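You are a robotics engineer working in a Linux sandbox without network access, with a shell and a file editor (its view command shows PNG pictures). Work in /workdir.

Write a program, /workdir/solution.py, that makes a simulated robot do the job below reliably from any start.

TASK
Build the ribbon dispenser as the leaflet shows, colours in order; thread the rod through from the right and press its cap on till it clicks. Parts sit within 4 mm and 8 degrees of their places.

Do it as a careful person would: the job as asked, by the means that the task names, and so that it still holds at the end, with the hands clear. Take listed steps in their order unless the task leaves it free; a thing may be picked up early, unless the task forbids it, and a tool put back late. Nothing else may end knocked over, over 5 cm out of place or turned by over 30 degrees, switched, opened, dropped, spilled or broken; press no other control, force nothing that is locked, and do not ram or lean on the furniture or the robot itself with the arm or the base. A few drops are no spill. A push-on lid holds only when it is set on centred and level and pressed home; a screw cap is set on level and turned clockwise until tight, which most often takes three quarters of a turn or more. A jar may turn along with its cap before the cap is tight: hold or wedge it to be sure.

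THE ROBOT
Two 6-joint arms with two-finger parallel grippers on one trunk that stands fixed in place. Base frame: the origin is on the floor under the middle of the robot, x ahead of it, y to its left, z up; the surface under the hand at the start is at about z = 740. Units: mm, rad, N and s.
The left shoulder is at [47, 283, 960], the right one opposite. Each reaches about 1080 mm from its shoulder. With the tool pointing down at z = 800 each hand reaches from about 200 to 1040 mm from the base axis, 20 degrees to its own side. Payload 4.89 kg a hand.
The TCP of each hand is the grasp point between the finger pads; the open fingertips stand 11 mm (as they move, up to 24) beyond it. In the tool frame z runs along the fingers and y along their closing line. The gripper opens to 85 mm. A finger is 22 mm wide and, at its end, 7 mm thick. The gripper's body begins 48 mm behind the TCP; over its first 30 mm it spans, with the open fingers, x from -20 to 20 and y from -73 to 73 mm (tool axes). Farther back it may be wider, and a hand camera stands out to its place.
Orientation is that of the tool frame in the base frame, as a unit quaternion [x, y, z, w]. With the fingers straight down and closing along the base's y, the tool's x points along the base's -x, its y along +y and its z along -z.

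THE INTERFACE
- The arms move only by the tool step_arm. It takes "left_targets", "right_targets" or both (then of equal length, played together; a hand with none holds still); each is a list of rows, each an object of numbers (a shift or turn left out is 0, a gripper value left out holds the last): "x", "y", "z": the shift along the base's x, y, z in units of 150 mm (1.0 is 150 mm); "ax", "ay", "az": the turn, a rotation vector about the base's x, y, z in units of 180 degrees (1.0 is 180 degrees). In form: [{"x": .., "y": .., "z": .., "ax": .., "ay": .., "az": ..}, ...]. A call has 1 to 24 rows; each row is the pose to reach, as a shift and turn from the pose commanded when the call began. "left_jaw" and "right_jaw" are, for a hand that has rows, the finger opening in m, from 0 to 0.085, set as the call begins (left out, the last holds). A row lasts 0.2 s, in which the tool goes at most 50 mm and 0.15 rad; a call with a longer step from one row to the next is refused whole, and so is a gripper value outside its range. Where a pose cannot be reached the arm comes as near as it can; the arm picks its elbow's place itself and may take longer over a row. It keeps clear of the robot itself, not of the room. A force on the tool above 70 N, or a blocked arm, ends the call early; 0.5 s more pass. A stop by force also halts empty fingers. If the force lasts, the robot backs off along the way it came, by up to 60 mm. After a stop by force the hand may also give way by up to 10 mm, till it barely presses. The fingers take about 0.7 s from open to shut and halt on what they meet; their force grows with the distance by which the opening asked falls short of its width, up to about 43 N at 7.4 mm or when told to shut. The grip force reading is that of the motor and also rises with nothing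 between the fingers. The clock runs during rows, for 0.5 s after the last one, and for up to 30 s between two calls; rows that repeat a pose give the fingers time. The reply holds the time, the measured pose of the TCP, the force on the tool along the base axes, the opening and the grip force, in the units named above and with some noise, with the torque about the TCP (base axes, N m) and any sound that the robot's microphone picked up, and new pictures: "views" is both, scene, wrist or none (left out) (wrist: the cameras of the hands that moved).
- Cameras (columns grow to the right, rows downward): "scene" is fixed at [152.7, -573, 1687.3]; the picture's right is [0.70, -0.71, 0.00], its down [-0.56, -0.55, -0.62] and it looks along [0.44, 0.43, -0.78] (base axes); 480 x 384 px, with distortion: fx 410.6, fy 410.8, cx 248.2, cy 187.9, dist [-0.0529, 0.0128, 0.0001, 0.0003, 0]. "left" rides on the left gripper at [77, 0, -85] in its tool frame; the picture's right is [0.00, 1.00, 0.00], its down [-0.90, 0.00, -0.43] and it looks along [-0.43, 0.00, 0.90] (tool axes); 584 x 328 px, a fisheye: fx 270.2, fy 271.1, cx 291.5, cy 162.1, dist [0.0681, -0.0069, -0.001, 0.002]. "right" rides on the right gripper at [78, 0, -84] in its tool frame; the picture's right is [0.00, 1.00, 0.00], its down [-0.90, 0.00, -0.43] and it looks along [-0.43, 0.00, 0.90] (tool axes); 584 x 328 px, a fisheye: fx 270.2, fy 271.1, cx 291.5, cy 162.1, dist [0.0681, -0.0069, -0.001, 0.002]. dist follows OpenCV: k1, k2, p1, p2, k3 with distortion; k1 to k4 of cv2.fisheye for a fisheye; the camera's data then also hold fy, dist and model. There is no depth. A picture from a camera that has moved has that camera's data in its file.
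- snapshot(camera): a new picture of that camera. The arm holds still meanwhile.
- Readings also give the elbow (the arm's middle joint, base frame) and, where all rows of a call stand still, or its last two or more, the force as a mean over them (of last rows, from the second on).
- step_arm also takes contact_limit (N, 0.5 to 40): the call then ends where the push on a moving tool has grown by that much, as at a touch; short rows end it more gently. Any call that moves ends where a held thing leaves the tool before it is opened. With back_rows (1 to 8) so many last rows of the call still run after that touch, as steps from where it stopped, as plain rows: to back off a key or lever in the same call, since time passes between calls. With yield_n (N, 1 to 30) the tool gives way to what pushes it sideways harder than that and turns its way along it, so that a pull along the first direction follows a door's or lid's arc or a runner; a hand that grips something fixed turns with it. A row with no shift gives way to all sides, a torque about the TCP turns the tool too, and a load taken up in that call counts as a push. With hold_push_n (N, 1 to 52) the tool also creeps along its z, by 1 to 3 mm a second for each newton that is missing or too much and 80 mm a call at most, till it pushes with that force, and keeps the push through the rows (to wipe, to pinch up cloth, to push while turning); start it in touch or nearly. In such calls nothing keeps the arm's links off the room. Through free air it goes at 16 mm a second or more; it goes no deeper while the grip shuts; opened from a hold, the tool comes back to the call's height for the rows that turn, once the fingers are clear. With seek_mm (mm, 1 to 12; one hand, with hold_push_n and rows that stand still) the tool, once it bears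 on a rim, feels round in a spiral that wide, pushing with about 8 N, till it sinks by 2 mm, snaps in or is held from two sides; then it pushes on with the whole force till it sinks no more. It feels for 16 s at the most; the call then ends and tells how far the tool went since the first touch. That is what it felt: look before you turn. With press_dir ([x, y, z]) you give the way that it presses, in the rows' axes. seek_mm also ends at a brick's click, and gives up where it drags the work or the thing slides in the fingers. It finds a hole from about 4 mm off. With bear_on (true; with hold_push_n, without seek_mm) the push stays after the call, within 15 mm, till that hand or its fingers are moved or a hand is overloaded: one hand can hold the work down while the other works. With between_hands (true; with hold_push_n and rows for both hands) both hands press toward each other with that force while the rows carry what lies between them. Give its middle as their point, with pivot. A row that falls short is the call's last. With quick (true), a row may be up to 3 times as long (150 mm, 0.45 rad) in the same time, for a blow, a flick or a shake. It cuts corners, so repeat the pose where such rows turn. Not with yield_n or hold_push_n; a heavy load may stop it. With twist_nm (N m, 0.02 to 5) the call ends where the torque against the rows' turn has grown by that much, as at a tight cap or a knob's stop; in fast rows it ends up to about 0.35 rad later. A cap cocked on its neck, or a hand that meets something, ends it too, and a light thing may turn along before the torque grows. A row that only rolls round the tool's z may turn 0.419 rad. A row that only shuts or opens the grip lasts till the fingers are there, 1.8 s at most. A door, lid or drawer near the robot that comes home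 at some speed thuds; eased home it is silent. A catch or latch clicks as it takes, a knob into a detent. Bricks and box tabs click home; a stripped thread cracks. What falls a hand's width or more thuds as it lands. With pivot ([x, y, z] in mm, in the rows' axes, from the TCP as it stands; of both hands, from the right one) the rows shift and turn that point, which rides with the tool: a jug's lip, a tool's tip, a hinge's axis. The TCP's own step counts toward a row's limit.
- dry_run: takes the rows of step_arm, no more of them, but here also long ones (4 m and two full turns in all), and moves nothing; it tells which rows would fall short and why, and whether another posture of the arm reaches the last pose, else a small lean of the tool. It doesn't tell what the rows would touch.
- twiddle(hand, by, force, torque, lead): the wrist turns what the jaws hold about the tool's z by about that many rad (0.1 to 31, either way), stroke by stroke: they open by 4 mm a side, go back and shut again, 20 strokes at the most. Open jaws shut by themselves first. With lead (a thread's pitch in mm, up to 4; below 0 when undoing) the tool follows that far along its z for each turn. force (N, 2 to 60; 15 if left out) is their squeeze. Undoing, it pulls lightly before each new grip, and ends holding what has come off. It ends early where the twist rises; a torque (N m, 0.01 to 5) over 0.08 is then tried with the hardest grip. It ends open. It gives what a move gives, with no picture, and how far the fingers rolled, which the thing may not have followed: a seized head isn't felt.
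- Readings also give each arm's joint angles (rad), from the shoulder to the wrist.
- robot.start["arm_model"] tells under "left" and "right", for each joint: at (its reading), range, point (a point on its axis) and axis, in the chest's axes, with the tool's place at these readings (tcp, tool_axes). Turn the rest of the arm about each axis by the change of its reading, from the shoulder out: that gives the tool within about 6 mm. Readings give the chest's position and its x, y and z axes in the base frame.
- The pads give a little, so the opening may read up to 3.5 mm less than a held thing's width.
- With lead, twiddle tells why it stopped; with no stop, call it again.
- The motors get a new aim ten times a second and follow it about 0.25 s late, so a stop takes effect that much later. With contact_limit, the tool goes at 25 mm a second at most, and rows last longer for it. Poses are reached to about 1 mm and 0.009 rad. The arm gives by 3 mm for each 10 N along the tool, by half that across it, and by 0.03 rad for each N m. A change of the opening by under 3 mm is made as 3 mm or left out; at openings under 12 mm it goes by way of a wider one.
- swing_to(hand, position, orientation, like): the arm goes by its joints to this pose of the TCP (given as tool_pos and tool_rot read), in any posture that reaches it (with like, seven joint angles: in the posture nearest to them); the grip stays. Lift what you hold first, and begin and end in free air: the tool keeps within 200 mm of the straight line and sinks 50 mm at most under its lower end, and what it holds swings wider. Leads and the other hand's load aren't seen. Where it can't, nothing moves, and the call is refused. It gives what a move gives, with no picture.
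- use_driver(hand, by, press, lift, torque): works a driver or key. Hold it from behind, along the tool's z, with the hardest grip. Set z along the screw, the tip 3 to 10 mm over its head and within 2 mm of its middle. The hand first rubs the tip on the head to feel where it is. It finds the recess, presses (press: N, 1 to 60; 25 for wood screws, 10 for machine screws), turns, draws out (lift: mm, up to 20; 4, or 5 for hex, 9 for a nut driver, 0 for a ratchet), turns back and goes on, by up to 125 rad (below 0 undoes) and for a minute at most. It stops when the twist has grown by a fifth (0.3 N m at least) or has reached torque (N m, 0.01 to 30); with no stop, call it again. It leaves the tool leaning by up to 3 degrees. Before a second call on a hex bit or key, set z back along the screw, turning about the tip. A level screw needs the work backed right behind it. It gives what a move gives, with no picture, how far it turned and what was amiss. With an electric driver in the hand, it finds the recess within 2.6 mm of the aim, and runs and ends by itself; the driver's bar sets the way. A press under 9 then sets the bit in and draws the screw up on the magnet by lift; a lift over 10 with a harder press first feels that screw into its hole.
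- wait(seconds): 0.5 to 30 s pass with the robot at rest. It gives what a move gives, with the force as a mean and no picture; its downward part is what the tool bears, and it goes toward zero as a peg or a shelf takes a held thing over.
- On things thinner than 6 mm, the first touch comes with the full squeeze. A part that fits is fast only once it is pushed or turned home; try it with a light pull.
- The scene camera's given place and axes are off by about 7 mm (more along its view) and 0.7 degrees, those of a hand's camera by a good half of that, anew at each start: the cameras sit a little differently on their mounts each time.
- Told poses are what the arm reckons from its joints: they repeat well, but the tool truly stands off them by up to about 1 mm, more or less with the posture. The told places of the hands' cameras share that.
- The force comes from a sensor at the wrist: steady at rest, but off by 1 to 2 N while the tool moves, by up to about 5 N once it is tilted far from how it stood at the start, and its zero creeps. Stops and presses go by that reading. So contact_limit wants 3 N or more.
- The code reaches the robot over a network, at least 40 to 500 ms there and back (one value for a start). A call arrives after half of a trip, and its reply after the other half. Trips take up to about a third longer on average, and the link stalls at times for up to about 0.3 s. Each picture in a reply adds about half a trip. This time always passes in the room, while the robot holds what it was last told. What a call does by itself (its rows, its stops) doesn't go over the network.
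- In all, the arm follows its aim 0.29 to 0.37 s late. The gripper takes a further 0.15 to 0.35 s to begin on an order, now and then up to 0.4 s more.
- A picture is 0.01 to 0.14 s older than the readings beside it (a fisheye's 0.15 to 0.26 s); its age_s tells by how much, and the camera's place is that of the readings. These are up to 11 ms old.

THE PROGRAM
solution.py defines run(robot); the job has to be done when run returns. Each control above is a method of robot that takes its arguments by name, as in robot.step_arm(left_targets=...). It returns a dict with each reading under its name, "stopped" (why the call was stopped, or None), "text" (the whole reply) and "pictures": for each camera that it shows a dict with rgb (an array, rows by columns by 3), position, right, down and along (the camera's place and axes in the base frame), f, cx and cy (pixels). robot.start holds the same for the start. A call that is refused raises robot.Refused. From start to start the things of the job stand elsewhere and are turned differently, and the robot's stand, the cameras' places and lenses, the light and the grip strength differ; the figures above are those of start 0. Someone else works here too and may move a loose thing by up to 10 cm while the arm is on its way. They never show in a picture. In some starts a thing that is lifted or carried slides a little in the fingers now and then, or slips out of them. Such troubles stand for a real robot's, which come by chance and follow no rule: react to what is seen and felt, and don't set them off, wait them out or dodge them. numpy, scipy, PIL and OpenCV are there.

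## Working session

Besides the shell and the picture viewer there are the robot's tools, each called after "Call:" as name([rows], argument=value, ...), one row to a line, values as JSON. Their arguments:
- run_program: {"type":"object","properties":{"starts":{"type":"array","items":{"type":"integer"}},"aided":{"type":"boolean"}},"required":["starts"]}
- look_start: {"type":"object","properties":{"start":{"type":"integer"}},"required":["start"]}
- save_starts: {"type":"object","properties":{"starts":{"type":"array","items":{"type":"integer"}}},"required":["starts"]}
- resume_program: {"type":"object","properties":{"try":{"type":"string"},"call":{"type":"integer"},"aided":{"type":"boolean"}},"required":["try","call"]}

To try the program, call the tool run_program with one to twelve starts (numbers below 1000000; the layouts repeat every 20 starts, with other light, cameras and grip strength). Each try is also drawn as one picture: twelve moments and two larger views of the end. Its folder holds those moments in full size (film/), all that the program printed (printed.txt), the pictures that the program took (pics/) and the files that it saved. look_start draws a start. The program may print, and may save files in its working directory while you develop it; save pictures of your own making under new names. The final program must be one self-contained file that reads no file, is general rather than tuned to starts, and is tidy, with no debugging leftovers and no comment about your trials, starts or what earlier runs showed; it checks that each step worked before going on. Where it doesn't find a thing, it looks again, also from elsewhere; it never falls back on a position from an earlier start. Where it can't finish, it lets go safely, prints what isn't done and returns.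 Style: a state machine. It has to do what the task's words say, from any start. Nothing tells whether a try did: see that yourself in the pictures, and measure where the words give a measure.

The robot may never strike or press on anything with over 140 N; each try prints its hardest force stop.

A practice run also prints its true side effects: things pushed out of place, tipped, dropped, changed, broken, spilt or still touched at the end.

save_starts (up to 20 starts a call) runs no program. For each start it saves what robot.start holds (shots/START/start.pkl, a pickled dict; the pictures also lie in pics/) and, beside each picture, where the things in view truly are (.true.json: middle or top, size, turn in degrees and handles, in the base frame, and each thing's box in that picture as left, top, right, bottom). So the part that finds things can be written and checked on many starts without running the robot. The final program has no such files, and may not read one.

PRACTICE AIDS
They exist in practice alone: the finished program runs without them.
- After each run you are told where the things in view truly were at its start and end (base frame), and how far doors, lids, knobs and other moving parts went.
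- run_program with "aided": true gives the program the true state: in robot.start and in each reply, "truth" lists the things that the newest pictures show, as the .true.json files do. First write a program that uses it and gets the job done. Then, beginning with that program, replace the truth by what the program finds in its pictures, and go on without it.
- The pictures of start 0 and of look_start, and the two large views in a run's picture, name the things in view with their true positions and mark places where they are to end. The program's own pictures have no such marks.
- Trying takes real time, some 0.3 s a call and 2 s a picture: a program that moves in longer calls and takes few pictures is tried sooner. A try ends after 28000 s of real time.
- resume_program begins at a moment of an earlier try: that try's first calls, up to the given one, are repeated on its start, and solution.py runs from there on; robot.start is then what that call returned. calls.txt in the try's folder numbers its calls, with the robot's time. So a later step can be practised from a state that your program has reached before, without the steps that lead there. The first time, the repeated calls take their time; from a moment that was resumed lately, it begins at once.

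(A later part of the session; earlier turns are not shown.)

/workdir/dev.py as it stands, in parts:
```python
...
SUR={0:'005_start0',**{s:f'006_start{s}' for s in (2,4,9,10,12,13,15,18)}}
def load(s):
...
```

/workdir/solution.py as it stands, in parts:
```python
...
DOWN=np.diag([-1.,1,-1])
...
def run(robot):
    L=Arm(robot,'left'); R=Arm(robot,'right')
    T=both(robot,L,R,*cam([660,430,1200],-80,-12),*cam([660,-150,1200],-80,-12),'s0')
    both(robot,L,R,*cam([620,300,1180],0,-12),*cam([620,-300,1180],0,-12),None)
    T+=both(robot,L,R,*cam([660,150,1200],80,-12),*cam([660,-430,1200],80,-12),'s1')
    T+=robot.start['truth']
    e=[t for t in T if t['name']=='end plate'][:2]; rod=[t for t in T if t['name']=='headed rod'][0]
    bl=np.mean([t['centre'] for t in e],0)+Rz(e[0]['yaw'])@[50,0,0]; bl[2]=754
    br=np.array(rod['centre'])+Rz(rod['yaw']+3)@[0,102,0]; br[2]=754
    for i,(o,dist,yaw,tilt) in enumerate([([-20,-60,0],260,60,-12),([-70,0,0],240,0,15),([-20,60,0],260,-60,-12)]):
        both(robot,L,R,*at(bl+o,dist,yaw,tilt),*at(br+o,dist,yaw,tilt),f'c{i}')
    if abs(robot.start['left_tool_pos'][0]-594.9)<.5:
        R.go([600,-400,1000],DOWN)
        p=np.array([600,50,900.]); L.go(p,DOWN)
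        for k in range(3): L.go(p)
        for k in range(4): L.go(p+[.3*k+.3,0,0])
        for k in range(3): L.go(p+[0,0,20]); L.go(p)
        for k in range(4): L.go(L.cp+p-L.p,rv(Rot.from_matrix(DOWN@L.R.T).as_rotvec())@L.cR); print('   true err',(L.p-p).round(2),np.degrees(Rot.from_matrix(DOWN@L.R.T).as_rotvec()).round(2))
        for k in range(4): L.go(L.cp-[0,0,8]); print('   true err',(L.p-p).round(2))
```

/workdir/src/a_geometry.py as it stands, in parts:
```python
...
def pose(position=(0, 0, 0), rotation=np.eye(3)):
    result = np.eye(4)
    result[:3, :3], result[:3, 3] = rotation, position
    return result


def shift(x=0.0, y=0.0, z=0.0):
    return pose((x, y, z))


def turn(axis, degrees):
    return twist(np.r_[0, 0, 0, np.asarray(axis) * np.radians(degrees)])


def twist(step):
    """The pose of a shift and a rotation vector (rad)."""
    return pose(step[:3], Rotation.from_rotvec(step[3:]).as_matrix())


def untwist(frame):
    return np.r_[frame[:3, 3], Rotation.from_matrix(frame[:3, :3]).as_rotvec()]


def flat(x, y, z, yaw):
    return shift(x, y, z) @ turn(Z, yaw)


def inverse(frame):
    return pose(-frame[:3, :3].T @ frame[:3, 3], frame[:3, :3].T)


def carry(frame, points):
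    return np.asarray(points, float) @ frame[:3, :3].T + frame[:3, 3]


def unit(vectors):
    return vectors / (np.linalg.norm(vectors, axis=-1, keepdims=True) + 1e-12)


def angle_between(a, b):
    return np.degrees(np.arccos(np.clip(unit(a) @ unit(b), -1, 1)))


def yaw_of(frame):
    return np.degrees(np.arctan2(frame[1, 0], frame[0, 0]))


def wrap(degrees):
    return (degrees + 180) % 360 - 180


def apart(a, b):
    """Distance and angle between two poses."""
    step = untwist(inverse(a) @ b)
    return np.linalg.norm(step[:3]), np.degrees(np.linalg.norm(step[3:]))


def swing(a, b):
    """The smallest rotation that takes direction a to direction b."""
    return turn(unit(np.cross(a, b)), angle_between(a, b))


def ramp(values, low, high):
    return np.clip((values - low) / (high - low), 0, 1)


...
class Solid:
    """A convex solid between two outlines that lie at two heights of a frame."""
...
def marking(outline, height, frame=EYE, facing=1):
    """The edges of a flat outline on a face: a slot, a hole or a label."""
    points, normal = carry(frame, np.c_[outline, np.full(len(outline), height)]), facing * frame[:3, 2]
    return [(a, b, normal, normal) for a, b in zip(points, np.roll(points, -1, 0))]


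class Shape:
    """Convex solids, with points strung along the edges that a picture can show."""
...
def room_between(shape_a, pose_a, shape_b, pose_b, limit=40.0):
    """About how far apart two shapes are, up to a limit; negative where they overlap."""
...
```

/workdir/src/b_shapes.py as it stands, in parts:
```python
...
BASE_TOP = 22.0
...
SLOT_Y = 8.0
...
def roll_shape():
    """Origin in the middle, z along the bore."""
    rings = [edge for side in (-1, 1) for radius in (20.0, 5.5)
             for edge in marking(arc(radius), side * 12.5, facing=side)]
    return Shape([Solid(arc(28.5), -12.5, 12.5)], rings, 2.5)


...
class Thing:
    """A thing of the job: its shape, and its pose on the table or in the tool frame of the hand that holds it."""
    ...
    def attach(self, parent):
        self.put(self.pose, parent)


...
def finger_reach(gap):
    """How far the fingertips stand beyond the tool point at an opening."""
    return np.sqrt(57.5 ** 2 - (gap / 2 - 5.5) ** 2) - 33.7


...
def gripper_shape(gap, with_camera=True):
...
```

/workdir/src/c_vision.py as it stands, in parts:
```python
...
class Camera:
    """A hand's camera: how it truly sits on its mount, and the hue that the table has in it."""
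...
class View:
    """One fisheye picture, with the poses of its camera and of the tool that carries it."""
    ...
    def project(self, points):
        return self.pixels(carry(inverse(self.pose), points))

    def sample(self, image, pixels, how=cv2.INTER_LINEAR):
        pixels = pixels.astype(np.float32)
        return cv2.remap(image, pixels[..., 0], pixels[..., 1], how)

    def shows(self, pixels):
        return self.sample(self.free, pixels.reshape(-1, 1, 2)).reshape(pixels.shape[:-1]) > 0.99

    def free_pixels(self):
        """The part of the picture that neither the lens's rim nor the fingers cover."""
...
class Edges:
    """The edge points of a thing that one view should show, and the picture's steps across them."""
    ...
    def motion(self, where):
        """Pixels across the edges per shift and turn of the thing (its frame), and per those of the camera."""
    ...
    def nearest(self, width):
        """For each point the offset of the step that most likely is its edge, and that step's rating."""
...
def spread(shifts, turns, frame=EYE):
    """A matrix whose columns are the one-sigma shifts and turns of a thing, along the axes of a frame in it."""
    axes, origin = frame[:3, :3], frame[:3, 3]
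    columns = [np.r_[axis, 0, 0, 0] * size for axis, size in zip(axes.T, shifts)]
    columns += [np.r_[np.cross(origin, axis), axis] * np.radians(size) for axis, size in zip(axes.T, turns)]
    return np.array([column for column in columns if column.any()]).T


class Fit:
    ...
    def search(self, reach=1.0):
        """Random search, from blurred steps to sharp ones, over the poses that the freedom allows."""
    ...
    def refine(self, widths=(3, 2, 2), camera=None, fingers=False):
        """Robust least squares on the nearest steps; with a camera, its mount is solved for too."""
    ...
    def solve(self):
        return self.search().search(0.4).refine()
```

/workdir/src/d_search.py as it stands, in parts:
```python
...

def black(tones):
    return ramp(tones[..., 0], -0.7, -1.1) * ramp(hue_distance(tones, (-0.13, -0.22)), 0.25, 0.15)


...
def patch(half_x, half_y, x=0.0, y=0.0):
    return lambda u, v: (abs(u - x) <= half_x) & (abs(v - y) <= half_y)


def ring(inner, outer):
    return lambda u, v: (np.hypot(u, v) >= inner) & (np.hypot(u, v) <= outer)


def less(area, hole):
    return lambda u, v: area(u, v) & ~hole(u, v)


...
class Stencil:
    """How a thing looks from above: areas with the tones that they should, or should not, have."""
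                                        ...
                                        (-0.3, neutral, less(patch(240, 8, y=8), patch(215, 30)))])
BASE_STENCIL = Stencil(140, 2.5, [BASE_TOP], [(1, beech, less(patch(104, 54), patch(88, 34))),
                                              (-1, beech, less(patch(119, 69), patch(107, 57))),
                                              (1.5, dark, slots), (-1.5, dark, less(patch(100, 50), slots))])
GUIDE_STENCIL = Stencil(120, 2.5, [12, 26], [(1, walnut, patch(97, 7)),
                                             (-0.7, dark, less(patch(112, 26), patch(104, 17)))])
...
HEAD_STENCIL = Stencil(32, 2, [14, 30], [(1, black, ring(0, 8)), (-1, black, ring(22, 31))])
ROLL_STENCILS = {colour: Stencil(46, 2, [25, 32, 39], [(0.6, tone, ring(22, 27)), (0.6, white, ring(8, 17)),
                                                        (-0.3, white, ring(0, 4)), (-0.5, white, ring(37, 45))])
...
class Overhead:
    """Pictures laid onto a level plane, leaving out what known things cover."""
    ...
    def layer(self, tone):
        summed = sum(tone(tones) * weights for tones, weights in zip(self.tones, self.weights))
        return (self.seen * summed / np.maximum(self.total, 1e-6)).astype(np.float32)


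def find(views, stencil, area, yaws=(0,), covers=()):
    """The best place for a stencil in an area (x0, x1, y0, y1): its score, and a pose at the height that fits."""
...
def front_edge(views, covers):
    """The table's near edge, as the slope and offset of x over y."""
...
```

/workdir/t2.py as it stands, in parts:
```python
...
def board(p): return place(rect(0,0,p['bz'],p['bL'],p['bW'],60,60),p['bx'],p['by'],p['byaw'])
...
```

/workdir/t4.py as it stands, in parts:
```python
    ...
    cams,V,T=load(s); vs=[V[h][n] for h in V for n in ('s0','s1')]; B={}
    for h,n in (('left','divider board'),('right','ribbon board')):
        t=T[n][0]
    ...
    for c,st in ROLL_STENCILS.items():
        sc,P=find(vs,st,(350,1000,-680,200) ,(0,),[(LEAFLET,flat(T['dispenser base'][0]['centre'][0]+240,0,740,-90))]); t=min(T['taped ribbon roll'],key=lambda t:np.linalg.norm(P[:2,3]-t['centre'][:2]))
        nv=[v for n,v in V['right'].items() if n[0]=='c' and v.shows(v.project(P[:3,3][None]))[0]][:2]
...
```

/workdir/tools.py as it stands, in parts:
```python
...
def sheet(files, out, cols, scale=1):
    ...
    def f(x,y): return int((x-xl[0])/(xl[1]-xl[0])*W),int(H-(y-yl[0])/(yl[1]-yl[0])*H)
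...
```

View /workdir/v/a.png

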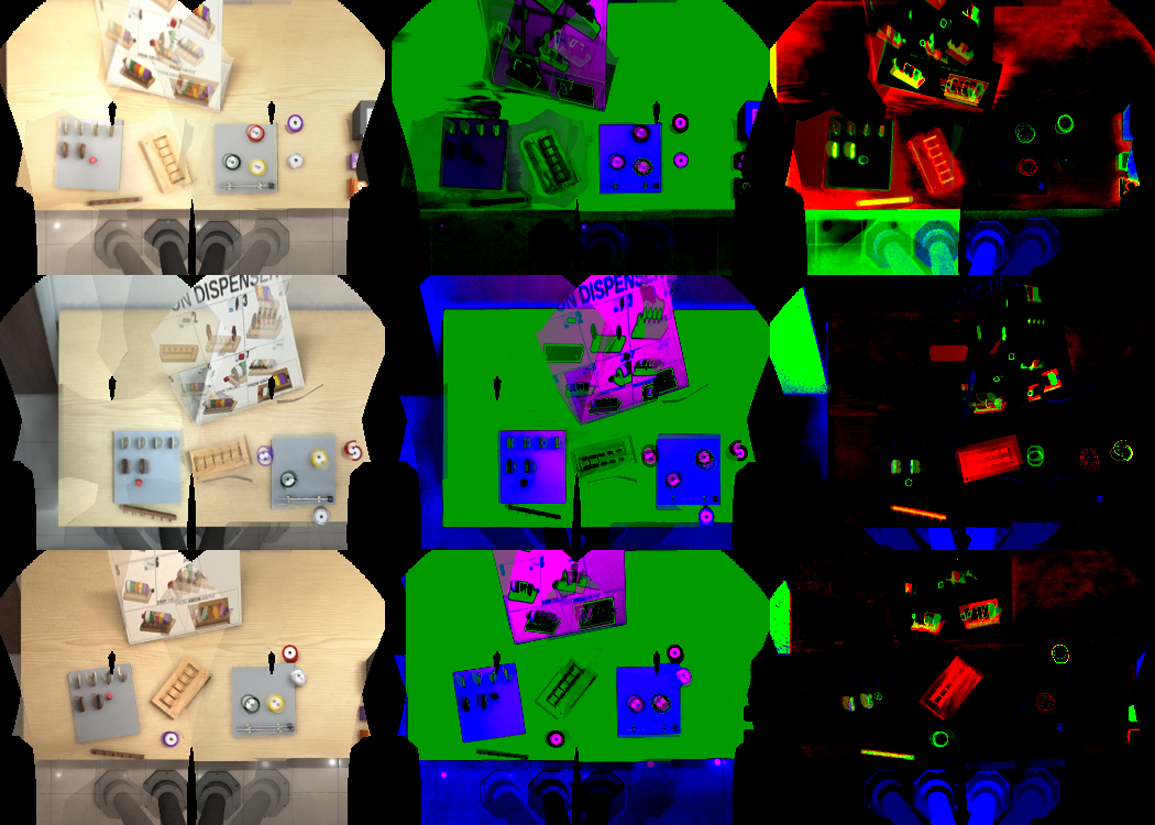

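```bash
cd /workdir; cat > t5.py <<'E'
from dev import *
res={}
for s in SUR:
    cams,V,T=load(s); vs=[V[h][n] for h in V for n in ('s0','s1')]; B={}
    for h,n in (('left','divider board'),('right','ribbon board')):
        t=T[n][0]
        B[h]=Fit(list(V[h].values()),BOARD,flat(*t['centre'][:2],740,t['yaw']),spread((8,8,0),(0,0,2))).search().refine((10,8,5,3,2),cams[h]).refine((4,3,2,2),cams[h],True).pose
        for v in V[h].values(): v.free=v.free_pixels()
    for c,st in ROLL_STENCILS.items():
        sc,P=find(vs,st,(350,1000,-680,200) ,(0,),[(LEAFLET,flat(T['dispenser base'][0]['centre'][0]+240,0,740,-90))]); t=min(T['taped ribbon roll'],key=lambda t:np.linalg.norm(P[:2,3]-t['centre'][:2]))
        if t['tilt']: continue
        top=779 if t['centre'][2]>760 else 765
        for n,v in V['right'].items():
            if n[0]!='c': continue
            Q=flat(*t['centre'][:2],top,0)
            if not v.shows(v.project(carry(Q,np.c_[arc(32),np.zeros(40)]))).all() or angle_between(v.pose[:3,3]-Q[:3,3],Z)>30: continue
            out=[]
            sh=Shape([],marking(arc(20.),0)+marking(arc(28.),0),2.5); Q=Fit([v],sh,Q,spread((2,2,0),(0,0,0))).solve().pose
            for r in (28.,20.,5.):
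                sh=Shape([],marking(arc(r),0),1.5); e=Edges(v,sh,Q,(),3); o,w=e.nearest(3)
                rad=unit(e.points); rate=(e.motion(Q)[0][:,:3]*rad).sum(1); d=o/rate
                far=(rad@(v.pose[:3,3]-Q[:3,3]))<0 if r>25 else np.ones(len(d),bool)
                out.append(r+np.median(d[far]) if r>25 else r+np.mean(np.clip(d,-2,2)))
            res.setdefault(c,[]).append(out)
    if s==9:
        p=Overhead(vs,(560,860,-60,260),22,1.2); f=lambda a:np.ascontiguousarray(np.swapaxes(a,0,1)[::-1,::-1]).clip(0,255).astype(np.uint8)
        ims=[f(v.sample(v.rgb,v.project(np.dstack([p.x,p.y,p.x*0+762])))) for v in vs[:3]]+[f(255*np.dstack([p.layer(beech),p.layer(dark),p.layer(black)]))]
        sheet(ims,'v/a.png',4); print([c.table_hue for c in cams.values()])
for c in res: print(c,len(res[c]),np.median(res[c],0).round(2),np.std(res[c],0).round(2))
E
python t5.py
```

```text
[array([0.16768026, 0.28137517], dtype=float32), array([0.0999341 , 0.24942493], dtype=float32)]
green 15 [28.13 20.9   5.54] [0.07 0.07 0.09]
yellow 15 [27.85 21.2   5.46] [0.08 0.1  0.13]
```

View /workdir/v/a.png

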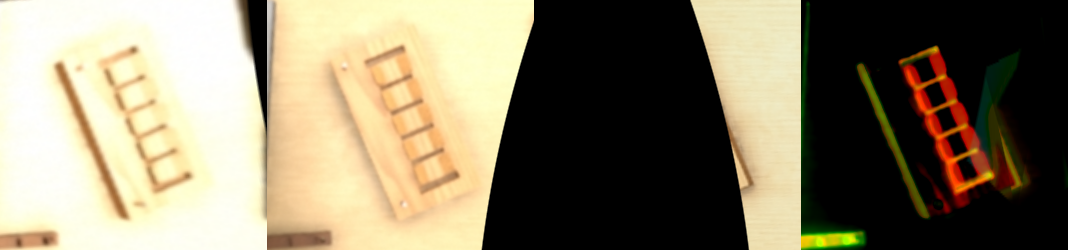

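```bash
cd /workdir; python - <<'E'
s=open('src/d_search.py').read()
s=s.replace('''def black(tones):''','''def groove(tones):
    shade = np.ascontiguousarray(tones[..., 0] - 0.5 * tones[..., 2])
    return ramp(cv2.morphologyEx(shade, cv2.MORPH_BLACKHAT, np.ones((7, 7), np.uint8)), 0.05, 0.3)


def black(tones):''')
a=s.index('BASE_STENCIL ='); b=s.index('GUIDE_STENCIL =')
s=s[:a]+'''BASE_STENCIL = Stencil(140, 2.5, [BASE_TOP], [(0.5, beech, less(patch(104, 54), patch(88, 34))),
                                              (-0.5, beech, less(patch(119, 69), patch(107, 57))),
                                              (1, groove, slots), (-1, groove, less(patch(100, 21, y=SLOT_Y), slots))])
'''+s[b:]
s=s.replace("ring(22, 27)","ring(22.5, 26.5)")
open('src/d_search.py','w').write(s)
s=open('src/b_shapes.py').read()
s=s.replace("for radius in (20.0, 5.5)","for radius in (21.0, 5.5)").replace("Solid(arc(28.5), -12.5","Solid(arc(28.0), -12.5")
open('src/b_shapes.py','w').write(s)
E
python t3.py | sed 's/.*base/base/' | cut -c1-26 | paste -s; sed -i 's/^sheet.*//; /nv=\[V/,$d' t4.py;  python t4.py
```

```text
base 1.02 (0,-1,2) w 1.09 	base 0.79 (0,0,-1) w 1.04 	base 1.04 (-2,1,2) w 1.20 	base 0.62 (8,-18,-179) w 1	base 0.83 (-4,4,1) w 1.17 	base 0.91 (-2,-2,0) w 1.18	base 1.08 (-2,-2,-2) w 0.9	base 1.13 (0,0,1) w 0.84 9	base 0.85 (0,2,0) w 1.14 1
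0 w 0.80 [-0.6 -0.2 -1. ] t24/25 g 0.92 [-0.9 -0.2 -0.6] t0/0 y 0.89 [-0.5  0.  -2. ] t2/0 p 0.76 [-0.4 -1.  -1.1] t2/0 3.3s
2 w 0.75 [0.5 0.8 1.4] t22/23 g 0.93 [0.1 0.9 1.1] t0/0 r 0.78 [0.7 0.4 0.2] t1/0 y 0.93 [ 0.7  0.9 -0.4] t1/0 3.2s
4 w 0.80 [-0.9  1.6  1.2] t1/0 g 0.93 [-0.8  1.4  0.5] t1/0 r 0.81 [ 2.4  2.8 -2.3] t17/16 y 0.95 [ 0.5  1.2 -0.5] t1/0 3.2s
9 g 0.93 [ 0.6 -0.2 -0.1] t0/0 r 0.91 [ 1.1 -0.5 -1.2] t1/0 y 0.93 [ 0.5 -0.4 -0.7] t1/0 3.0s
10 w 0.77 [ 0.  -0.2  1.9] t1/0 g 0.90 [ 0.8 -0.2  0.1] t0/0 r 0.87 [ 1.9 -1.  -1. ] t1/0 y 0.88 [ 1.2 -1.4 -1. ] t2/0 p 0.87 [ 2.6  0.1 -1.4] t1/0 3.5s
12 w 0.79 [ 1.7 -0.4  2.8] t1/0 g 0.93 [ 0.4 -0.3  0.4] t0/0 r 0.89 [ 1.7 -1.6 -0.7] t1/0 y 0.89 [ 2.1 -1.1 -1.2] t1/0 p 0.88 [ 2.3  0.5 -2.2] t15/16 3.3s
13 w 0.70 [-0.2 -0.7  2.1] t20/21 g 0.94 [ 0.4 -1.   0.9] t0/0 r 0.85 [ 2.6 -0.2 -1.2] t25/25 y 0.90 [ 1.1 -1.7 -0.2] t1/0 3.1s
15 w 0.77 [ 1.9 -1.2 -0.2] t26/27 g 0.93 [ 0.  -0.6  1.1] t0/0 r 0.88 [ 1.5 -1.  -0.1] t1/0 y 0.92 [ 0.5 -1.2 -0. ] t1/0 p 0.83 [ 2.9  0.6 -1.3] t27/27 3.4s
18 w 0.78 [-0.1  1.4  1.1] t1/0 g 0.92 [0.2 1.5 0.2] t0/0 y 0.91 [ 1.6  1.2 -1. ] t1/0 p 0.90 [ 1.1  0.7 -0.6] t1/0 3.2s
```

```bash
cd /workdir; cat > src/e_hand.py <<'E'
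# ====================================================================== one arm

class Setback(Exception):
    """A step did not work. The state machine decides how to go on."""


def lean(degrees):
    """Fingers down, tilted so that the camera rises (above zero) or sinks (below zero)."""
    return turn(Y, degrees) @ DOWN


def straight(start, goal, step, step_degrees=7.5):
    """Poses along the straight way from start to goal, without the start."""
    way = goal[:3, 3] - start[:3, 3]
    spin = Rotation.from_matrix(goal[:3, :3] @ start[:3, :3].T).as_rotvec()
    count = int(np.ceil(max(np.linalg.norm(way) / step, np.degrees(np.linalg.norm(spin)) / step_degrees, 1)))
    return [pose(start[:3, 3] + way * k / count, Rotation.from_rotvec(spin * k / count).as_matrix() @ start[:3, :3])
            for k in range(1, count + 1)]


class Hand:
    """One arm with its gripper and camera."""

    UPPER_ARM, FOREARM, SIDE_STEP, WRIST_STEP, TOOL_LENGTH = 425.0, 392.0, 127.0, 100.0, 242.0
    ROLL_RANGE = 175.0

    def __init__(self, robot, side):
        self.robot, self.side = robot, side
        self.sign = 1 if side == "left" else -1
        self.shoulder = np.add(robot.start["chest position"], robot.start["arm_model"][side]["point"][0])
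        self.camera = Camera()
        self.load = None
        self.read(robot.start)
        self.aim, self.doubt = self.pose, 1.0  # the pose that the arm was last told, and the variance of that guess

    def read(self, reply):
        self.pose = pose(reply[self.side + "_tool_pos"], Rotation.from_quat(reply[self.side + "_tool_rot"]).as_matrix())
        self.gap = reply[self.side + "_finger_gap"]
        self.force = np.array(reply[self.side + "_contact_force"])
        self.reply = reply

    # ---- kinematics

    def wrist(self, position, direction):
        """The wrist's centre, the normal of the arm's plane and the middle wrist axis, for a tool point and axis."""
        centre = position - self.TOOL_LENGTH * direction
        out = centre - self.shoulder
        side = np.clip(self.sign * self.SIDE_STEP / np.hypot(out[0], out[1]), -1, 1)
        azimuth = np.arctan2(out[1], out[0]) + np.arcsin(side)
        normal = np.array([-np.sin(azimuth), np.cos(azimuth), 0])
        return centre, normal, unit(np.cross(direction, normal))

    def roll(self, tool):
        """The angle of the last joint."""
        axis = self.wrist(tool[:3, 3], tool[:3, 2])[2]
        return np.degrees(np.arctan2(np.cross(axis, tool[:3, 0]) @ tool[:3, 2], -axis @ tool[:3, 0]))

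    def posture(self, tool):
        """How well a pose is within reach (above zero: reached), and balls (x, y, z, radius) round wrist and forearm."""
        centre, normal, axis = self.wrist(tool[:3, 3], tool[:3, 2])
        joint = centre - self.WRIST_STEP * axis + self.sign * self.SIDE_STEP * normal
        out = joint - self.shoulder
        span = np.linalg.norm(out)
        along = min((span ** 2 + self.UPPER_ARM ** 2 - self.FOREARM ** 2) / (2 * span), self.UPPER_ARM)
        elbow = self.shoulder + along * unit(out) + np.sqrt(self.UPPER_ARM ** 2 - along ** 2) * unit(np.cross(out, normal))
        fold = angle_between(tool[:3, 2], joint - elbow)
        ease = min(self.UPPER_ARM + self.FOREARM - 8 - span, span - 260, 3 * (self.ROLL_RANGE - 6 - abs(self.roll(tool))),
                   3 * (75 - abs(90 - angle_between(tool[:3, 2], normal))), 3 * (140 - fold))
        balls = [np.r_[centre, 62], np.r_[centre - self.WRIST_STEP * axis, 62], np.r_[joint, 60]]
        balls += [np.r_[joint + (elbow - joint) * share, 48] for share in (0.2, 0.4, 0.6, 0.8)]
        return ease, np.array(balls)

    def sweep(self, start, goal, step=42.0):
        """Like a straight way, but the last joint turns evenly, so that it never has to pass its stops."""
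        rolls = self.roll(start), self.roll(goal)
        tilt = untwist(swing(start[:3, 2], goal[:3, 2]))
        count = max(len(straight(start, goal, step)), int(abs(rolls[1] - rolls[0]) / 9))
        while True:
            poses = []
            for share in np.arange(1, count + 1) / count:
                position = start[:3, 3] + share * (goal[:3, 3] - start[:3, 3])
                direction = twist(tilt * share)[:3, :3] @ start[:3, 2]
                spin = turn(-direction, rolls[0] + share * (rolls[1] - rolls[0]))[:3, :3]
                x_axis = spin @ -self.wrist(position, direction)[2]
                poses.append(pose(position, np.c_[x_axis, np.cross(direction, x_axis), direction]))
            if max(apart(a, b)[1] for a, b in zip([start] + poses, poses)) < 8.2 or count > 150:
                return poses
            count += 1 + count // 6

    # ---- moving

    def send(self, poses, jaw=None, **options):
        """One call of the arm. Returns why it was stopped, or None."""
        rows = []
        for target in poses:
            way = (target[:3, 3] - self.aim[:3, 3]) / 150
            spin = Rotation.from_matrix(target[:3, :3] @ self.aim[:3, :3].T).as_rotvec() / np.pi
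            rows.append(dict(zip(("x", "y", "z", "ax", "ay", "az"), map(float, np.r_[way, spin]))))
        options[self.side + "_targets"] = rows
        if jaw is not None:
            options[self.side + "_jaw"] = jaw / 1000
        moved = apart(self.aim, poses[-1])[0] > 4
        self.read(self.robot.step_arm(**options))
        distance, angle = apart(self.pose, poses[-1])
        if self.reply["stopped"] or "hold_push_n" in options or distance > 15 or angle > 6:
            self.aim, self.doubt = self.pose, 4.0
        else:
            self.aim = poses[-1]
            if moved and "contact_limit" not in options:
                gain = self.doubt / (self.doubt + 0.2)
                self.aim = self.aim @ twist(gain * untwist(inverse(self.aim) @ self.pose))
                self.doubt = (1 - gain) * self.doubt + 0.01
        return self.reply["stopped"]

    def follow(self, poses, jaw=None, **options):
        for first in range(0, len(poses), 20):
            if self.send(poses[first:first + 20], jaw, **options):
                return self.reply["stopped"]
            jaw = None
        return None

    def go(self, poses, jaw=None):
        """A move through free air."""
        stopped = self.follow(poses, jaw)
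        if stopped or apart(self.pose, poses[-1])[0] > 8:
            raise Setback(f"the {self.side} arm did not get through ({stopped or 'fell short'})")

    def slide(self, goal, step=20.0, jaw=None):
        self.go(straight(self.aim, goal, step), jaw)

    def rise(self, height, step=15.0):
        self.slide(shift(z=height) @ self.aim, step)

    def feel(self, goal, limit, step=2.0):
        """A straight move that ends at a touch. Returns by how much it stayed short of the goal."""
        way = unit(goal[:3, 3] - self.aim[:3, 3])
        self.follow(straight(self.aim, goal, step), contact_limit=limit)
        return (goal[:3, 3] - self.pose[:3, 3]) @ way

    def grip(self, opening):
        self.send([self.aim] * 6, opening)

    def look(self):
        self.send([self.aim] * 2, views="wrist")
        pictures = self.reply["pictures"] or self.robot.snapshot(camera=self.side)["pictures"]
        return View(pictures[self.side], self.camera, self.gap)


E
cat > src/f_bench.py <<'E'
# ====================================================================== the workbench: what is where, and how to get there

class Bench:
    """Both hands and all known things, with collision checks and ways between poses."""

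    def __init__(self, robot):
        self.left, self.right = Hand(robot, "left"), Hand(robot, "right")
        self.things = []

    def other(self, hand):
        return self.right if hand is self.left else self.left

    def add(self, thing):
        self.things.append(thing)
        return thing

    def shapes(self, without=()):
        return [(thing.shape, thing.pose) for thing in self.things if thing not in without]

    def blockers(self, hand, *without):
        """All that can stand between a hand's camera and some things."""
        other = self.other(hand)
        return self.shapes(without) + [(gripper_shape(round(other.gap)), other.pose)]

    def room(self, hand, tool, gap=None, without=(), limit=30.0):
        """The least clearance of an arm, its gripper and its load at a pose, up to a limit."""
        gripper = gripper_shape(round(hand.gap if gap is None else gap))
        movers = [(gripper, tool)]
        if hand.load and hand.load not in without:
            movers.append((hand.load.shape, tool @ hand.load.place))
        balls = hand.posture(tool)[1]
        other_balls = self.other(hand).posture(self.other(hand).pose)[1]
        spans = np.linalg.norm(balls[:, None, :3] - other_balls[:, :3], axis=2) - balls[:, 3:] - other_balls[:, 3]
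        limit = min(limit, spans.min() - 15, (balls[:, 2] - balls[:, 3]).min() - TABLE_Z)
        for ball in other_balls:
            limit = min(limit, gripper.distance(carry(inverse(tool), ball[None, :3]), limit + ball[3]) - ball[3])
        for shape, where in movers:
            limit = min(limit, carry(where, shape.skin)[:, 2].min() - TABLE_Z)
        for shape, where in self.blockers(hand, hand.load, *without):
            if shape.radius > 100:
                limit = min(limit, shape.distance(carry(inverse(where), balls[:, :3]), limit + 62) - 62)
            for mover, mover_pose in movers:
                limit = room_between(mover, mover_pose, shape, where, limit)
        return limit

    def travel(self, hand, goal, jaw=None, margin=14.0, step=42.0):
        """Takes a hand to a pose by the lowest way that is clear."""
        gap = max(hand.gap, jaw or 0)
        ends = [self.room(hand, end, gap, limit=margin) for end in (hand.aim, goal)]
        for stops in self.detours(hand, goal):
            poses = [way for a, b in zip([hand.aim] + stops, stops) for way in hand.sweep(a, b, step)]
            if all(hand.posture(way)[0] > -5 for way in poses) and self.clear(hand, poses, gap, ends, margin):
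                return hand.go(poses, jaw)
        raise Setback(f"no clear way for the {hand.side} hand")

    def clear(self, hand, poses, gap, ends, margin):
        """Whether a way keeps the margin, except near ends that are themselves tighter."""
        for a, b in zip([hand.aim] + poses, poses):
            for way in straight(a, b, 25):
                distances = [np.linalg.norm(way[:3, 3] - end[:3, 3]) for end in (hand.aim, poses[-1])]
                wanted = min(margin, *(room + 0.12 * distance for room, distance in zip(ends, distances))) - 1
                if self.room(hand, way, gap, limit=margin) < wanted:
                    return False
        return True

    @staticmethod
    def detours(hand, goal):
        yield [goal]
        start = hand.aim
        for height in TABLE_Z + np.array([130, 170, 220, 290, 370]):
            up, over = (shift(z=max(0, height - end[2, 3])) @ end for end in (start, goal))
            yield [up, over, goal]
            middle = (up[:3, 3] + over[:3, 3]) / 2
            for x in (middle[0] - 60, 560):
                via = hand.sweep(up, over)
                via = via[len(via) // 2]
                yield [up, shift(x=x - via[0, 3]) @ via, over, goal]

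    def park(self, hand):
        place = flat(500, hand.sign * 480, TABLE_Z + 300, 0) @ DOWN
        if apart(hand.aim, place)[0] > 10:
            self.travel(hand, place)

    # ---- looking

    def viewpoint(self, hand, point, distance, yaw, tilt):
        """The tool pose from which a point appears in the part of the picture that the fingers leave free."""
        rotation = turn(Z, yaw) @ lean(tilt)
        camera = rotation @ CAMERA_IN_TOOL
        return shift(*(point - carry(camera @ turn(X, 13), distance * Z))) @ rotation

    def look_at(self, hand, point, yaw=0.0, tilt=0.0, distance=220.0):
        """A picture of a point, from the feasible pose that is nearest to the wanted one."""
        choices = [(abs(dyaw) + 1.5 * abs(dtilt) + 0.6 * more, yaw + dyaw, tilt + dtilt, distance + more)
                   for dyaw in (0, -20, 20, -45, 45) for dtilt in (0, -15, 15, -30) for more in (0, 50, 110, 200)]
        for _, *choice in sorted(choices):
            tool = self.viewpoint(hand, point, choice[2], *choice[:2])
            if hand.posture(tool)[0] > 10 and self.room(hand, tool, 85 if hand.load is None else None) >= 20:
                self.travel(hand, tool, 85 if hand.load is None else None)
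                return hand.look()
        raise Setback(f"no place for the {hand.side} camera")


E
cat > src/g_parts.py <<'E'
# ====================================================================== the parts: how each is found, held and put in

def on_table(where):
    return shift(z=TABLE_Z - where[2, 3]) @ where


def around(point, reach):
    return point[0] - reach, point[0] + reach, point[1] - reach, point[1] + reach


class Part(Thing):
    """A thing that a hand takes up. Subclasses tell its looks, its grasps and its way into the dispenser."""

    width = 0.0  # between the pads
    opening = 0.0  # of the fingers on the way to it
    hover = 55.0  # how far above the grasp the last picture is taken
    rise = 16.0  # how far above the seat it is lined up
    near = spread((3, 3, 3), (2, 2, 2))  # how far off a good estimate can be

    def __init__(self, name, shape, place, hand, seat=None):
        super().__init__(name, shape, place, seat)
        self.hand = hand

    def slip_freedom(self):
        """How it can move between the pads."""
        return spread((3, 0.3, 3), (0.5, 4, 0.5), inverse(self.place) @ shift(z=10))

    def turned_for(self, grasp):
        """The turn of its own frame, by its symmetry, that suits a grasp."""
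        return EYE


class Base(Part):
    width, opening = 47.0, 64.0
    near = spread((3, 3, 0), (0, 0, 1.5))

    def grasps(self):
        for yaw in (0, 180):
            yield EYE, shift(0, SLOT_Y, BASE_TOP + 1.2 + finger_reach(self.width)) @ turn(Z, yaw) @ DOWN, 0

    def guesses(self, views, area, covers):
        score, where = find(views, BASE_STENCIL, area, range(0, 360, 3), covers)
        freedom = spread((4, 8, 0), (0, 0, 2))
        flipped = where @ shift(y=2 * SLOT_Y) @ turn(Z, 180)
        return [(on_table(where), freedom), (on_table(flipped), freedom)] if score > 0.35 else []


class Plate(Part):
    opening = 26.0
    near = spread((1.5, 1.5, 0.5), (1, 1, 1))

    def __init__(self, name, shape, place, hand, seat):
        super().__init__(name, shape, place, hand, seat)
        self.width = 2 * shape.skin[:, 0].max()

    def grasps(self):
        for yaw in (0, 180):
            yield turn(Z, yaw), shift(z=33 + finger_reach(self.width)) @ turn(Z, 90) @ DOWN, 0

    def guesses(self, views, area, covers):
        return [(self.pose, self.near)]


class Roll(Part):
    width, opening, rise = 56.0, 74.0, 58.0
    near = spread((3, 3, 2), (3, 3, 0))

    def __init__(self, colour, place, hand):
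        seat = shift(ROLL_XS[colour], SLOT_Y, AXIS_HEIGHT) @ pose(rotation=np.array([Z, -Y, X]).T)
        super().__init__(colour + " roll", ROLL, place, hand, seat)
        self.colour = colour

    def grasps(self):
        grasp = shift(z=1.5) @ lean(55) @ shift(z=3.5 - finger_reach(self.width))
        for yaw in range(0, 360, 15):
            yield turn(Z, yaw), grasp, 0

    def slip_freedom(self):
        return np.c_[spread((3, 0.3, 3), (0, 0, 0), inverse(self.place)), spread((0, 0, 0), (0.7, 5, 0))]

    def guesses(self, views, area, covers):
        score, where = find(views, ROLL_STENCILS[self.colour], area, covers=covers)
        return [(where @ shift(z=-12.5), spread((4, 4, 5), (10, 10, 0)))] if score > 0.6 else []


class Rod(Part):
    width, opening = 22.0, 40.0
    near = spread((3, 2, 0.7), (0, 0.4, 1.2), shift(x=-90))

    def grasps(self):
        yield EYE, shift(x=12.5) @ turn(Z, 180) @ lean(-35) @ shift(z=4.5 - finger_reach(self.width)), 0

    def slip_freedom(self):
        return spread((2, 0.3, 2), (0, 2.5, 0.8), shift(x=8))

    def guesses(self, views, area, covers):
        return [(self.pose, spread((6, 3, 0.7), (0, 0.4, 2.5), shift(x=-90)))]


class Cap(Part):
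    width, opening = 22.0, 42.0
    near = spread((3, 3, 0.7), (0, 0, 0))

    def grasps(self):
        grasp = shift(z=-1.5) @ lean(-35) @ shift(z=-finger_reach(self.width))
        for yaw in range(0, 360, 15):
            yield turn(Z, yaw), grasp, 0

    def slip_freedom(self):
        return np.c_[spread((2, 0.3, 2), (0, 0, 0), inverse(self.place)), spread((0, 0, 0), (0.5, 4, 0))]

    def guesses(self, views, area, covers):
        score, where = find(views, CAP_STENCIL, area, covers=covers)
        return [(where @ shift(z=-8), spread((4, 4, 5), (0, 0, 0)))] if score > 0.3 else []


class Guide(Part):
    width, opening, rise = 35.2, 50.0, 22.0
    near = spread((3, 3, 2), (2, 1, 1.5), shift(z=8))

    def grasps(self):
        for yaw in (0, 180):
            for tilt in (0, -20, -35, -50):
                tip = shift(z=13.5 + 11 * np.sin(np.radians(-tilt)))
                grasp = tip @ turn(Z, 90) @ lean(tilt) @ shift(z=-finger_reach(self.width))
                yield turn(Z, yaw), grasp, -0.4 * tilt

    def guesses(self, views, area, covers):
        score, where = find(views, GUIDE_STENCIL, area, range(0, 180, 3), covers)
        freedom = spread((5, 5, 5), (3, 6, 2), shift(z=8))
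        return [(where @ shift(z=-6) @ turn(X, roll) @ shift(z=-6), freedom) for roll in (0, 90, -90)] if score > 0.35 else []


E
cat > src/h_job.py <<'E'
# ====================================================================== the job

GOOD_FIT = 0.45
WORK_AREA = (350, 1050, -680, 600)


class Job(Bench):

    # ---- survey

    def overview(self):
        views = []
        for yaw, ys in ((-80, (430, -150)), (80, (150, -430))):
            order = zip((self.left, self.right), ys) if yaw < 0 else zip((self.right, self.left), ys[::-1])
            for hand, y in order:
                rotation = turn(Z, yaw) @ lean(-12)
                self.travel(hand, shift(*([660, y, 1200] - carry(rotation, CAMERA_IN_TOOL[:3, 3]))) @ rotation, 85)
            views += [self.left.look(), self.right.look()]
        return views

    def calibrate(self, hand, board, far_views):
        """Finds how the camera truly sits, from a board's edges and the fingertips."""
        views = [self.look_at(hand, carry(board.pose, [0, 0, BOARD_TOP]) + offset, yaw, tilt, distance)
                 for offset, distance, yaw, tilt in (([-20, 60, 0], 260, -60, -12), ([-70, 0, 0], 240, 0, 15),
                                                     ([-20, -60, 0], 260, 60, -12))]
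        used = views + [view for view in far_views if view.camera is hand.camera]
        fit = Fit(used, BOARD, board.pose, spread((8, 8, 0), (0, 0, 2))).search()
        fit.refine((10, 8, 5, 3, 2), hand.camera).refine((4, 3, 2, 2), hand.camera, fingers=True)
        if fit.score < GOOD_FIT:
            raise Setback(f"the {board.name} does not fit the pictures")
        board.put(fit.pose)
        for view in used:
            view.free = view.free_pixels()
        return views

    def survey(self):
        self.things = []
        views = self.overview()
        where = find(views, LEAFLET_STENCIL, (700, 1150, -400, 350), range(-120, -59, 3))[1]
        self.leaflet = self.add(Thing("leaflet", LEAFLET, on_table(where)))
        boards = [Thing(name, BOARD, on_table(find(views, BOARD_STENCIL, area, range(-120, -59, 3), self.shapes())[1]))
                  for name, area in (("divider board", (460, 920, 50, 540)), ("ribbon board", (460, 920, -560, -100)))]
        self.boards = boards
        self.park(self.right)
        near = self.calibrate(self.left, boards[0], views)
        self.park(self.left)
        near += self.calibrate(self.right, boards[1], views)
        self.park(self.right)
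        self.list_parts(*boards)
        for part in self.plates + [self.rod]:
            self.add(part)
        for part in self.rolls + [self.base, self.guide, self.cap]:
            guesses = part.guesses(views + near, WORK_AREA, self.shapes())
            if not guesses:
                raise Setback(f"the {part.name} is not in sight")
            self.add(part).put(guesses[0][0])
        self.things += boards
        self.add(Thing("cradles", CRADLES, boards[1].pose))
        self.front = front_edge(views, self.shapes())
        for part in self.plates + [self.rod]:
            own = [view for view in near if view.camera is part.hand.camera]
            part.put(self.fit(part, own, *part.guesses(own, None, None)[0]).pose)

    def list_parts(self, dividers, ribbons):
        def plate(name, shape, stand, x):
            return Plate(name, shape, dividers.pose @ shift(*stand, BOARD_TOP - SLOT_DEPTH), self.left,
                         shift(x, SLOT_Y, BASE_TOP - SLOT_DEPTH))

        self.base = Base("base", BASE, EYE, self.left)
        self.plates = [plate("end plate", END_PLATE, stand, x) for stand, x in zip(END_PLATE_STANDS, (END_X, -END_X))]
        self.plates += [plate("divider", DIVIDER, stand, x) for stand, x in zip(DIVIDER_STANDS, DIVIDER_XS)]
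        self.rolls = [Roll(colour, EYE, self.right) for colour in ROLL_XS]
        self.rod = Rod("rod", ROD, ribbons.pose @ shift(ROD_STAND[0] + 85, ROD_STAND[1], 28), self.right,
                       shift(END_X + 4, SLOT_Y, AXIS_HEIGHT))
        self.cap = Cap("cap", CAP, EYE, self.left,
                       shift(-END_X - 14, SLOT_Y, AXIS_HEIGHT) @ pose(rotation=np.array([-Z, -Y, -X]).T))
        self.guide = Guide("guide", GUIDE, EYE, self.left, shift(0, PEG_Y, BASE_TOP))

    # ---- seeing where a part is

    def fit(self, part, views, guess, freedom):
        hand = self.left if views[0].camera is self.left.camera else self.right
        return Fit(views, part.shape, guess, freedom, self.blockers(hand, part)).search().solve()

    def locate(self, part, hand):
        """Looks at a part from two sides and updates its pose. Returns the pictures."""
        views = [self.look_at(hand, part.middle, yaw, -8) for yaw in (-45, 45)]
        covers = self.shapes([part] + self.boards)
        fits = [self.fit(part, views, *guess) for guess in part.guesses(views, around(part.middle, 130), covers)]
        best = max(fits, key=lambda fit: fit.score, default=None)
        if best is None or best.score < GOOD_FIT:
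            raise Setback(f"the {part.name} is not where it was")
        part.put(best.pose, part.parent)
        return views

    def check_hold(self, part, view):
        """Measures how a part sits in the fingers."""
        if abs(part.hand.gap + 2 - part.width) > (1.9 if part.width < 5 else 4.5):
            raise Setback(f"the {part.name} is not in the fingers")
        fit = Fit([view], part.shape, view.tool @ part.place, part.slip_freedom()).solve()
        if fit.score > GOOD_FIT:
            part.place = inverse(view.tool) @ fit.pose
        return fit

    def track_base(self, views):
        fit = self.fit(self.base, views, self.base.pose, self.base.near)
        if fit.score < 0.35:
            raise Setback("the base is not where it was")
        self.base.put(fit.pose)

    # ---- taking a part

    def approach(self, part, tool):
        """The pose from which the open fingers sink round a part."""
        closing = tool[:3, 1]
        return shift(*(part.hover * unit(Z - closing * closing[2]))) @ tool

    def choose_grasp(self, part, goal):
        """The grasp with the most room that is within reach, both where the part is and where it is to go."""
        hand, options = part.hand, []
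        for symmetry, grasp, cost in part.grasps():
            tool = part.pose @ symmetry @ grasp
            final = goal @ (symmetry if part is self.base else EYE) @ grasp
            above = self.approach(part, tool)
            ease = min(hand.posture(where)[0] for where in (tool, above, final))
            if ease < 0 or angle_between(tool[:3, 2], -Z) > 72:
                continue
            low = min(self.room(hand, tool, gap, [part], 3) for gap in (part.width, part.opening))
            rooms = [self.room(hand, way, part.opening, [part], 15) for way in straight(tool, above, 14)]
            raised = self.room(hand, shift(z=12) @ tool, part.opening, [part], 15)
            if low > 0 and min(rooms) > 2:
                merit = min(rooms + [raised]) + 2 * low + 0.05 * min(ease, 120) - cost - 0.02 * abs(hand.roll(tool))
                options.append((merit, len(options), symmetry, grasp))
        if not options:
            raise Setback(f"no way to take the {part.name}")
        return max(options)[2:]

    def take(self, part, goal, views):
        hand = part.hand
        symmetry, grasp = self.choose_grasp(part, goal)
        part.put(part.pose @ symmetry)
        self.travel(hand, self.approach(part, part.pose @ grasp), part.opening)
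        view = hand.look()
        fit = self.fit(part, views + [view], part.pose, part.near)
        if Fit([view], part.shape, fit.pose, part.near / 3, fit.blockers).refine().score < GOOD_FIT:
            raise Setback(f"the {part.name} has moved")
        part.put(fit.pose)
        tool = part.pose @ grasp
        hand.slide(self.approach(part, tool))
        if hand.feel(tool, 6, 4) > 4:
            hand.slide(self.approach(part, tool))
            raise Setback(f"the fingers met something at the {part.name}")
        hand.grip(0)
        part.parent, part.place, hand.load = hand, inverse(grasp), part

    def let_go(self, part, parent, opening):
        hand = part.hand
        part.attach(parent)
        hand.load = None
        hand.grip(opening)

    # ---- the base

    def choose_site(self):
        """Where the base is to stand: facing the robot, on the table, with room round it."""
        base, best = self.base, (-np.inf, None)
        others = self.shapes([base])
        middle = (self.boards[0].middle + self.boards[1].middle) / 2
        sites = [base.pose] if abs(wrap(yaw_of(base.pose) + 90)) < 22 else []
        sites += [flat(middle[0] + dx, middle[1] + dy, TABLE_Z, yaw)
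                  for dx in range(-160, 121, 20) for dy in range(-60, 61, 20) for yaw in (-105, -90, -75)]
        for site in sites:
            corners = carry(site, BASE.solids[0].corners)
            room = min(40, (corners[:, 0] - np.polyval(self.front, corners[:, 1])).min())
            for shape, where in others:
                more = {BOARD: 20, CRADLES: 20, LEAFLET: -70}.get(shape, 0)
                room = min(room, room_between(BASE, site, shape, where, room - more) + more)
            merit = room - 0.05 * apart(site, base.pose)[0] - 0.3 * abs(yaw_of(site) + 90) \
                - 0.05 * abs(site[0, 3] - 640) + 25 * (site is sites[0] and len(sites) % 3 == 1)
            if room > 8 and merit > best[0]:
                best = (merit, site)
        if best[1] is None:
            raise Setback("no room for the base")
        return best[1]

    def set_base(self):
        base, hand = self.base, self.base.hand
        views = self.locate(base, hand)
        site = self.choose_site()
        if apart(site, base.pose)[0] < 1 and apart(site, base.pose)[1] < 1:
            return
        self.take(base, site, views)
        start, goal = hand.aim, site @ inverse(base.place)
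        for height in (6, 22, 40, 60, 85):
            poses = hand.sweep(shift(z=height) @ start, shift(z=height) @ goal, 20)
            if all(self.room(hand, way, limit=6) > 4.5 for way in poses):
                break
        hand.rise(height, 5)
        hand.go([way for a, b in zip([hand.aim] + poses, poses) for way in straight(a, b, 12, 4.5)])
        hand.feel(shift(z=-3) @ goal, 9, 2.5)
        self.let_go(base, None, base.opening)
        hand.rise(40)
        base.put(site)
        self.locate(base, hand)

    # ---- putting parts in

    def seat_tool(self, part):
        return self.base.pose @ part.seat @ inverse(part.place)

    def lower_in(self, part):
        hand = part.hand
        self.travel(hand, shift(z=part.rise + 12) @ self.seat_tool(part))
        for attempt in range(4):
            view = hand.look()
            self.check_hold(part, view)
            self.track_base([view])
            goal = self.seat_tool(part)
            hand.slide(shift(z=part.rise - 3) @ goal)
            short = hand.feel(shift(z=-3) @ goal, 7, 1.5 if part.rise < 30 else 2.5) - 3
            print("lowered", part.name, round(short, 1), hand.force)
            if short < 4:
                return
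            hand.slide(shift(z=part.rise + 12) @ goal)
        raise Setback(f"the {part.name} does not go in")

    def mount(self, part):
        hand = part.hand
        self.park(self.other(hand))
        views = [] if part in self.plates else self.locate(part, hand)
        self.take(part, self.base.pose @ part.seat, views)
        hand.rise(25, 6)
        self.check_hold(part, hand.look())
        if part in self.rolls:
            hand.rise(40)
        self.lower_in(part)
        self.let_go(part, self.base, part.width + 12)
        part.place = part.seat
        hand.rise(60)
        view = hand.look()
        self.track_base([view])
        fit = self.fit(part, [view], part.pose, part.near)
        print("check", part.name, round(fit.score, 2), untwist(inverse(part.pose) @ fit.pose).round(2))

    def thread(self):
        part, hand = self.rod, self.rod.hand
        self.park(self.left)
        self.track_base([self.look_at(hand, self.base.middle, yaw, -8) for yaw in (-45, 45)])
        self.take(part, self.base.pose @ part.seat, self.locate(part, hand))
        hand.rise(50, 6)
        self.check_hold(part, hand.look())
        axis = self.base.pose[:3, 0]
        self.travel(hand, shift(*(axis * (ROD_SHAFT + 14))) @ self.seat_tool(part))
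        view = hand.look()
        self.check_hold(part, view)
        self.track_base([view])
        axis = self.base.pose[:3, 0]
        goal = self.seat_tool(part)
        hand.slide(shift(*(axis * (ROD_SHAFT + 4))) @ goal)
        for out in range(170, -1, -17):
            short = hand.feel(shift(*(axis * out)) @ goal, 8, 2)
            print("rod", out, round(short, 1), hand.force, hand.reply[hand.side + "_wrist_torque"], hand.reply["stopped"])
            if short > 3:
                break
        hand.look()

    def press_cap(self):
        part, hand = self.cap, self.cap.hand
        self.take(part, self.base.pose @ part.seat, self.locate(part, hand))
        hand.rise(50, 6)
        self.check_hold(part, hand.look())
        axis = self.base.pose[:3, 0]
        self.travel(hand, shift(*(axis * -30)) @ self.seat_tool(part))
        view = hand.look()
        self.check_hold(part, view)
        self.track_base([view])
        axis = self.base.pose[:3, 0]
        goal = self.seat_tool(part)
        hand.slide(shift(*(axis * -18)) @ goal)
        for limit in (5, 15, 30):
            short = hand.feel(shift(*(axis * 8)) @ goal, limit, 1) - 8
            print("cap", round(short, 1), hand.reply["text"])
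        hand.look()
        self.let_go(part, self.base, 40)
        hand.rise(60)
        self.let_go(self.rod, self.base, 40)
        self.right.rise(60)


def run(robot):
    job = Job(robot)
    job.survey()
    job.set_base()
    for part in job.plates + job.rolls:
        job.mount(part)
    job.thread()
    job.press_cap()
    job.mount(job.guide)
    job.park(job.left)
E
cat > dbg.py <<'E'


# ---------------- development wrapper (not part of the final program)
import pickle as _pickle, time as _time, traceback as _tb
_NAMES = {id(BASE): 'dispenser base', id(END_PLATE): 'end plate', id(DIVIDER): 'plywood divider', id(ROLL): 'taped ribbon roll',
          id(ROD): 'headed rod', id(CAP): 'rod cap', id(GUIDE): 'ribbon guide'}
class _Rec:
    def __init__(s, r):
        s.r = r; s.start = r.start; s.Refused = r.Refused; s.log = []; s.n = 0; s.truth = []; s.keep('start', {}, r.start)
    def keep(s, name, kw, d):
        e = dict(d); e['pictures'] = {k: dict(p, rgb=cv2.imencode('.png', np.asarray(p['rgb']))[1]) for k, p in (d.get('pictures') or {}).items()}
        s.log.append((name, kw, e))
        if d.get('pictures'): s.truth = d.get('truth') or []
        snd = [l for l in d.get('text', '').split('\n') if 'sound' in l.lower() or 'heard' in l.lower() or 'microphone' in l.lower()]
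        if d.get('stopped') and ('contact_limit' not in kw or 'push' not in d['stopped']) or snd: print('   #%d' % s.n, str(d.get('stopped'))[:150], snd)
    def __getattr__(s, name):
        def call(**kw):
            s.n += 1
            try: d = getattr(s.r, name)(**kw)
            except s.Refused as e:
                s.log.append((name, kw, {'refused': str(e)})); raise
            s.keep(name, kw, d); return d
        return call
_REC = [None]; FITS = []
_solve = Fit.solve
def _logged(self):
    g = self.pose; _solve(self); rec = _REC[0]; name = _NAMES.get(id(self.shape))
    if name:
        m = carry(self.pose, self.shape.middle); ts = [t for t in rec.truth if t['name'] == name]; s = ''
        if ts:
            t = min(ts, key=lambda t: np.linalg.norm(m - t['centre']))
            s = 'err %s tilt %s' % (np.round(m - t['centre'], 1).tolist(), t['tilt'])
            if name in ('dispenser base', 'ribbon guide', 'end plate', 'plywood divider'): s += ' dyaw %.1f' % ((yaw_of(self.pose) - t['yaw'] + 90) % 180 - 90)
        d = untwist(inverse(g) @ self.pose)
        print('     f%d #%d %s v%d sc %.2f n%d d%s r%s %s' % (len(FITS), rec.n, name.split()[-1], len(self.views), self.score, self.count, d[:3].round(1).tolist(), np.degrees(d[3:]).round(1).tolist(), s))
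    FITS.append(self if getattr(rec.r, 'offline', False) else None)
    return self
Fit.solve = _logged
_run = run
def run(robot):
    rec = _REC[0] = _Rec(robot); t0 = _time.time(); c0 = _time.process_time()
    try: _run(rec)
    except Exception: print(_tb.format_exc()[-900:])
    print('END calls', rec.n, 'real %.0f cpu %.0f' % (_time.time() - t0, _time.process_time() - c0), 'clock', [e['clock'] for _, _, e in rec.log if 'clock' in e][-1])
    if not getattr(robot, 'offline', False): _pickle.dump(rec.log, open('log.pkl', 'wb'))
E
cat > build.py <<'E'
import glob,sys
s=''.join(open(f).read() for f in sorted(glob.glob('/workdir/src/*.py')))
if 'final' not in sys.argv: s+=open('/workdir/dbg.py').read()
compile(s,'solution.py','exec'); open('/workdir/solution.py','w').write(s); print(s.count('\n'),'lines')
E
python build.py; df -h /workdir | tail -1
```

```text
1458 lines
/dev/vda        252G  1.6G   80G   2% /
```

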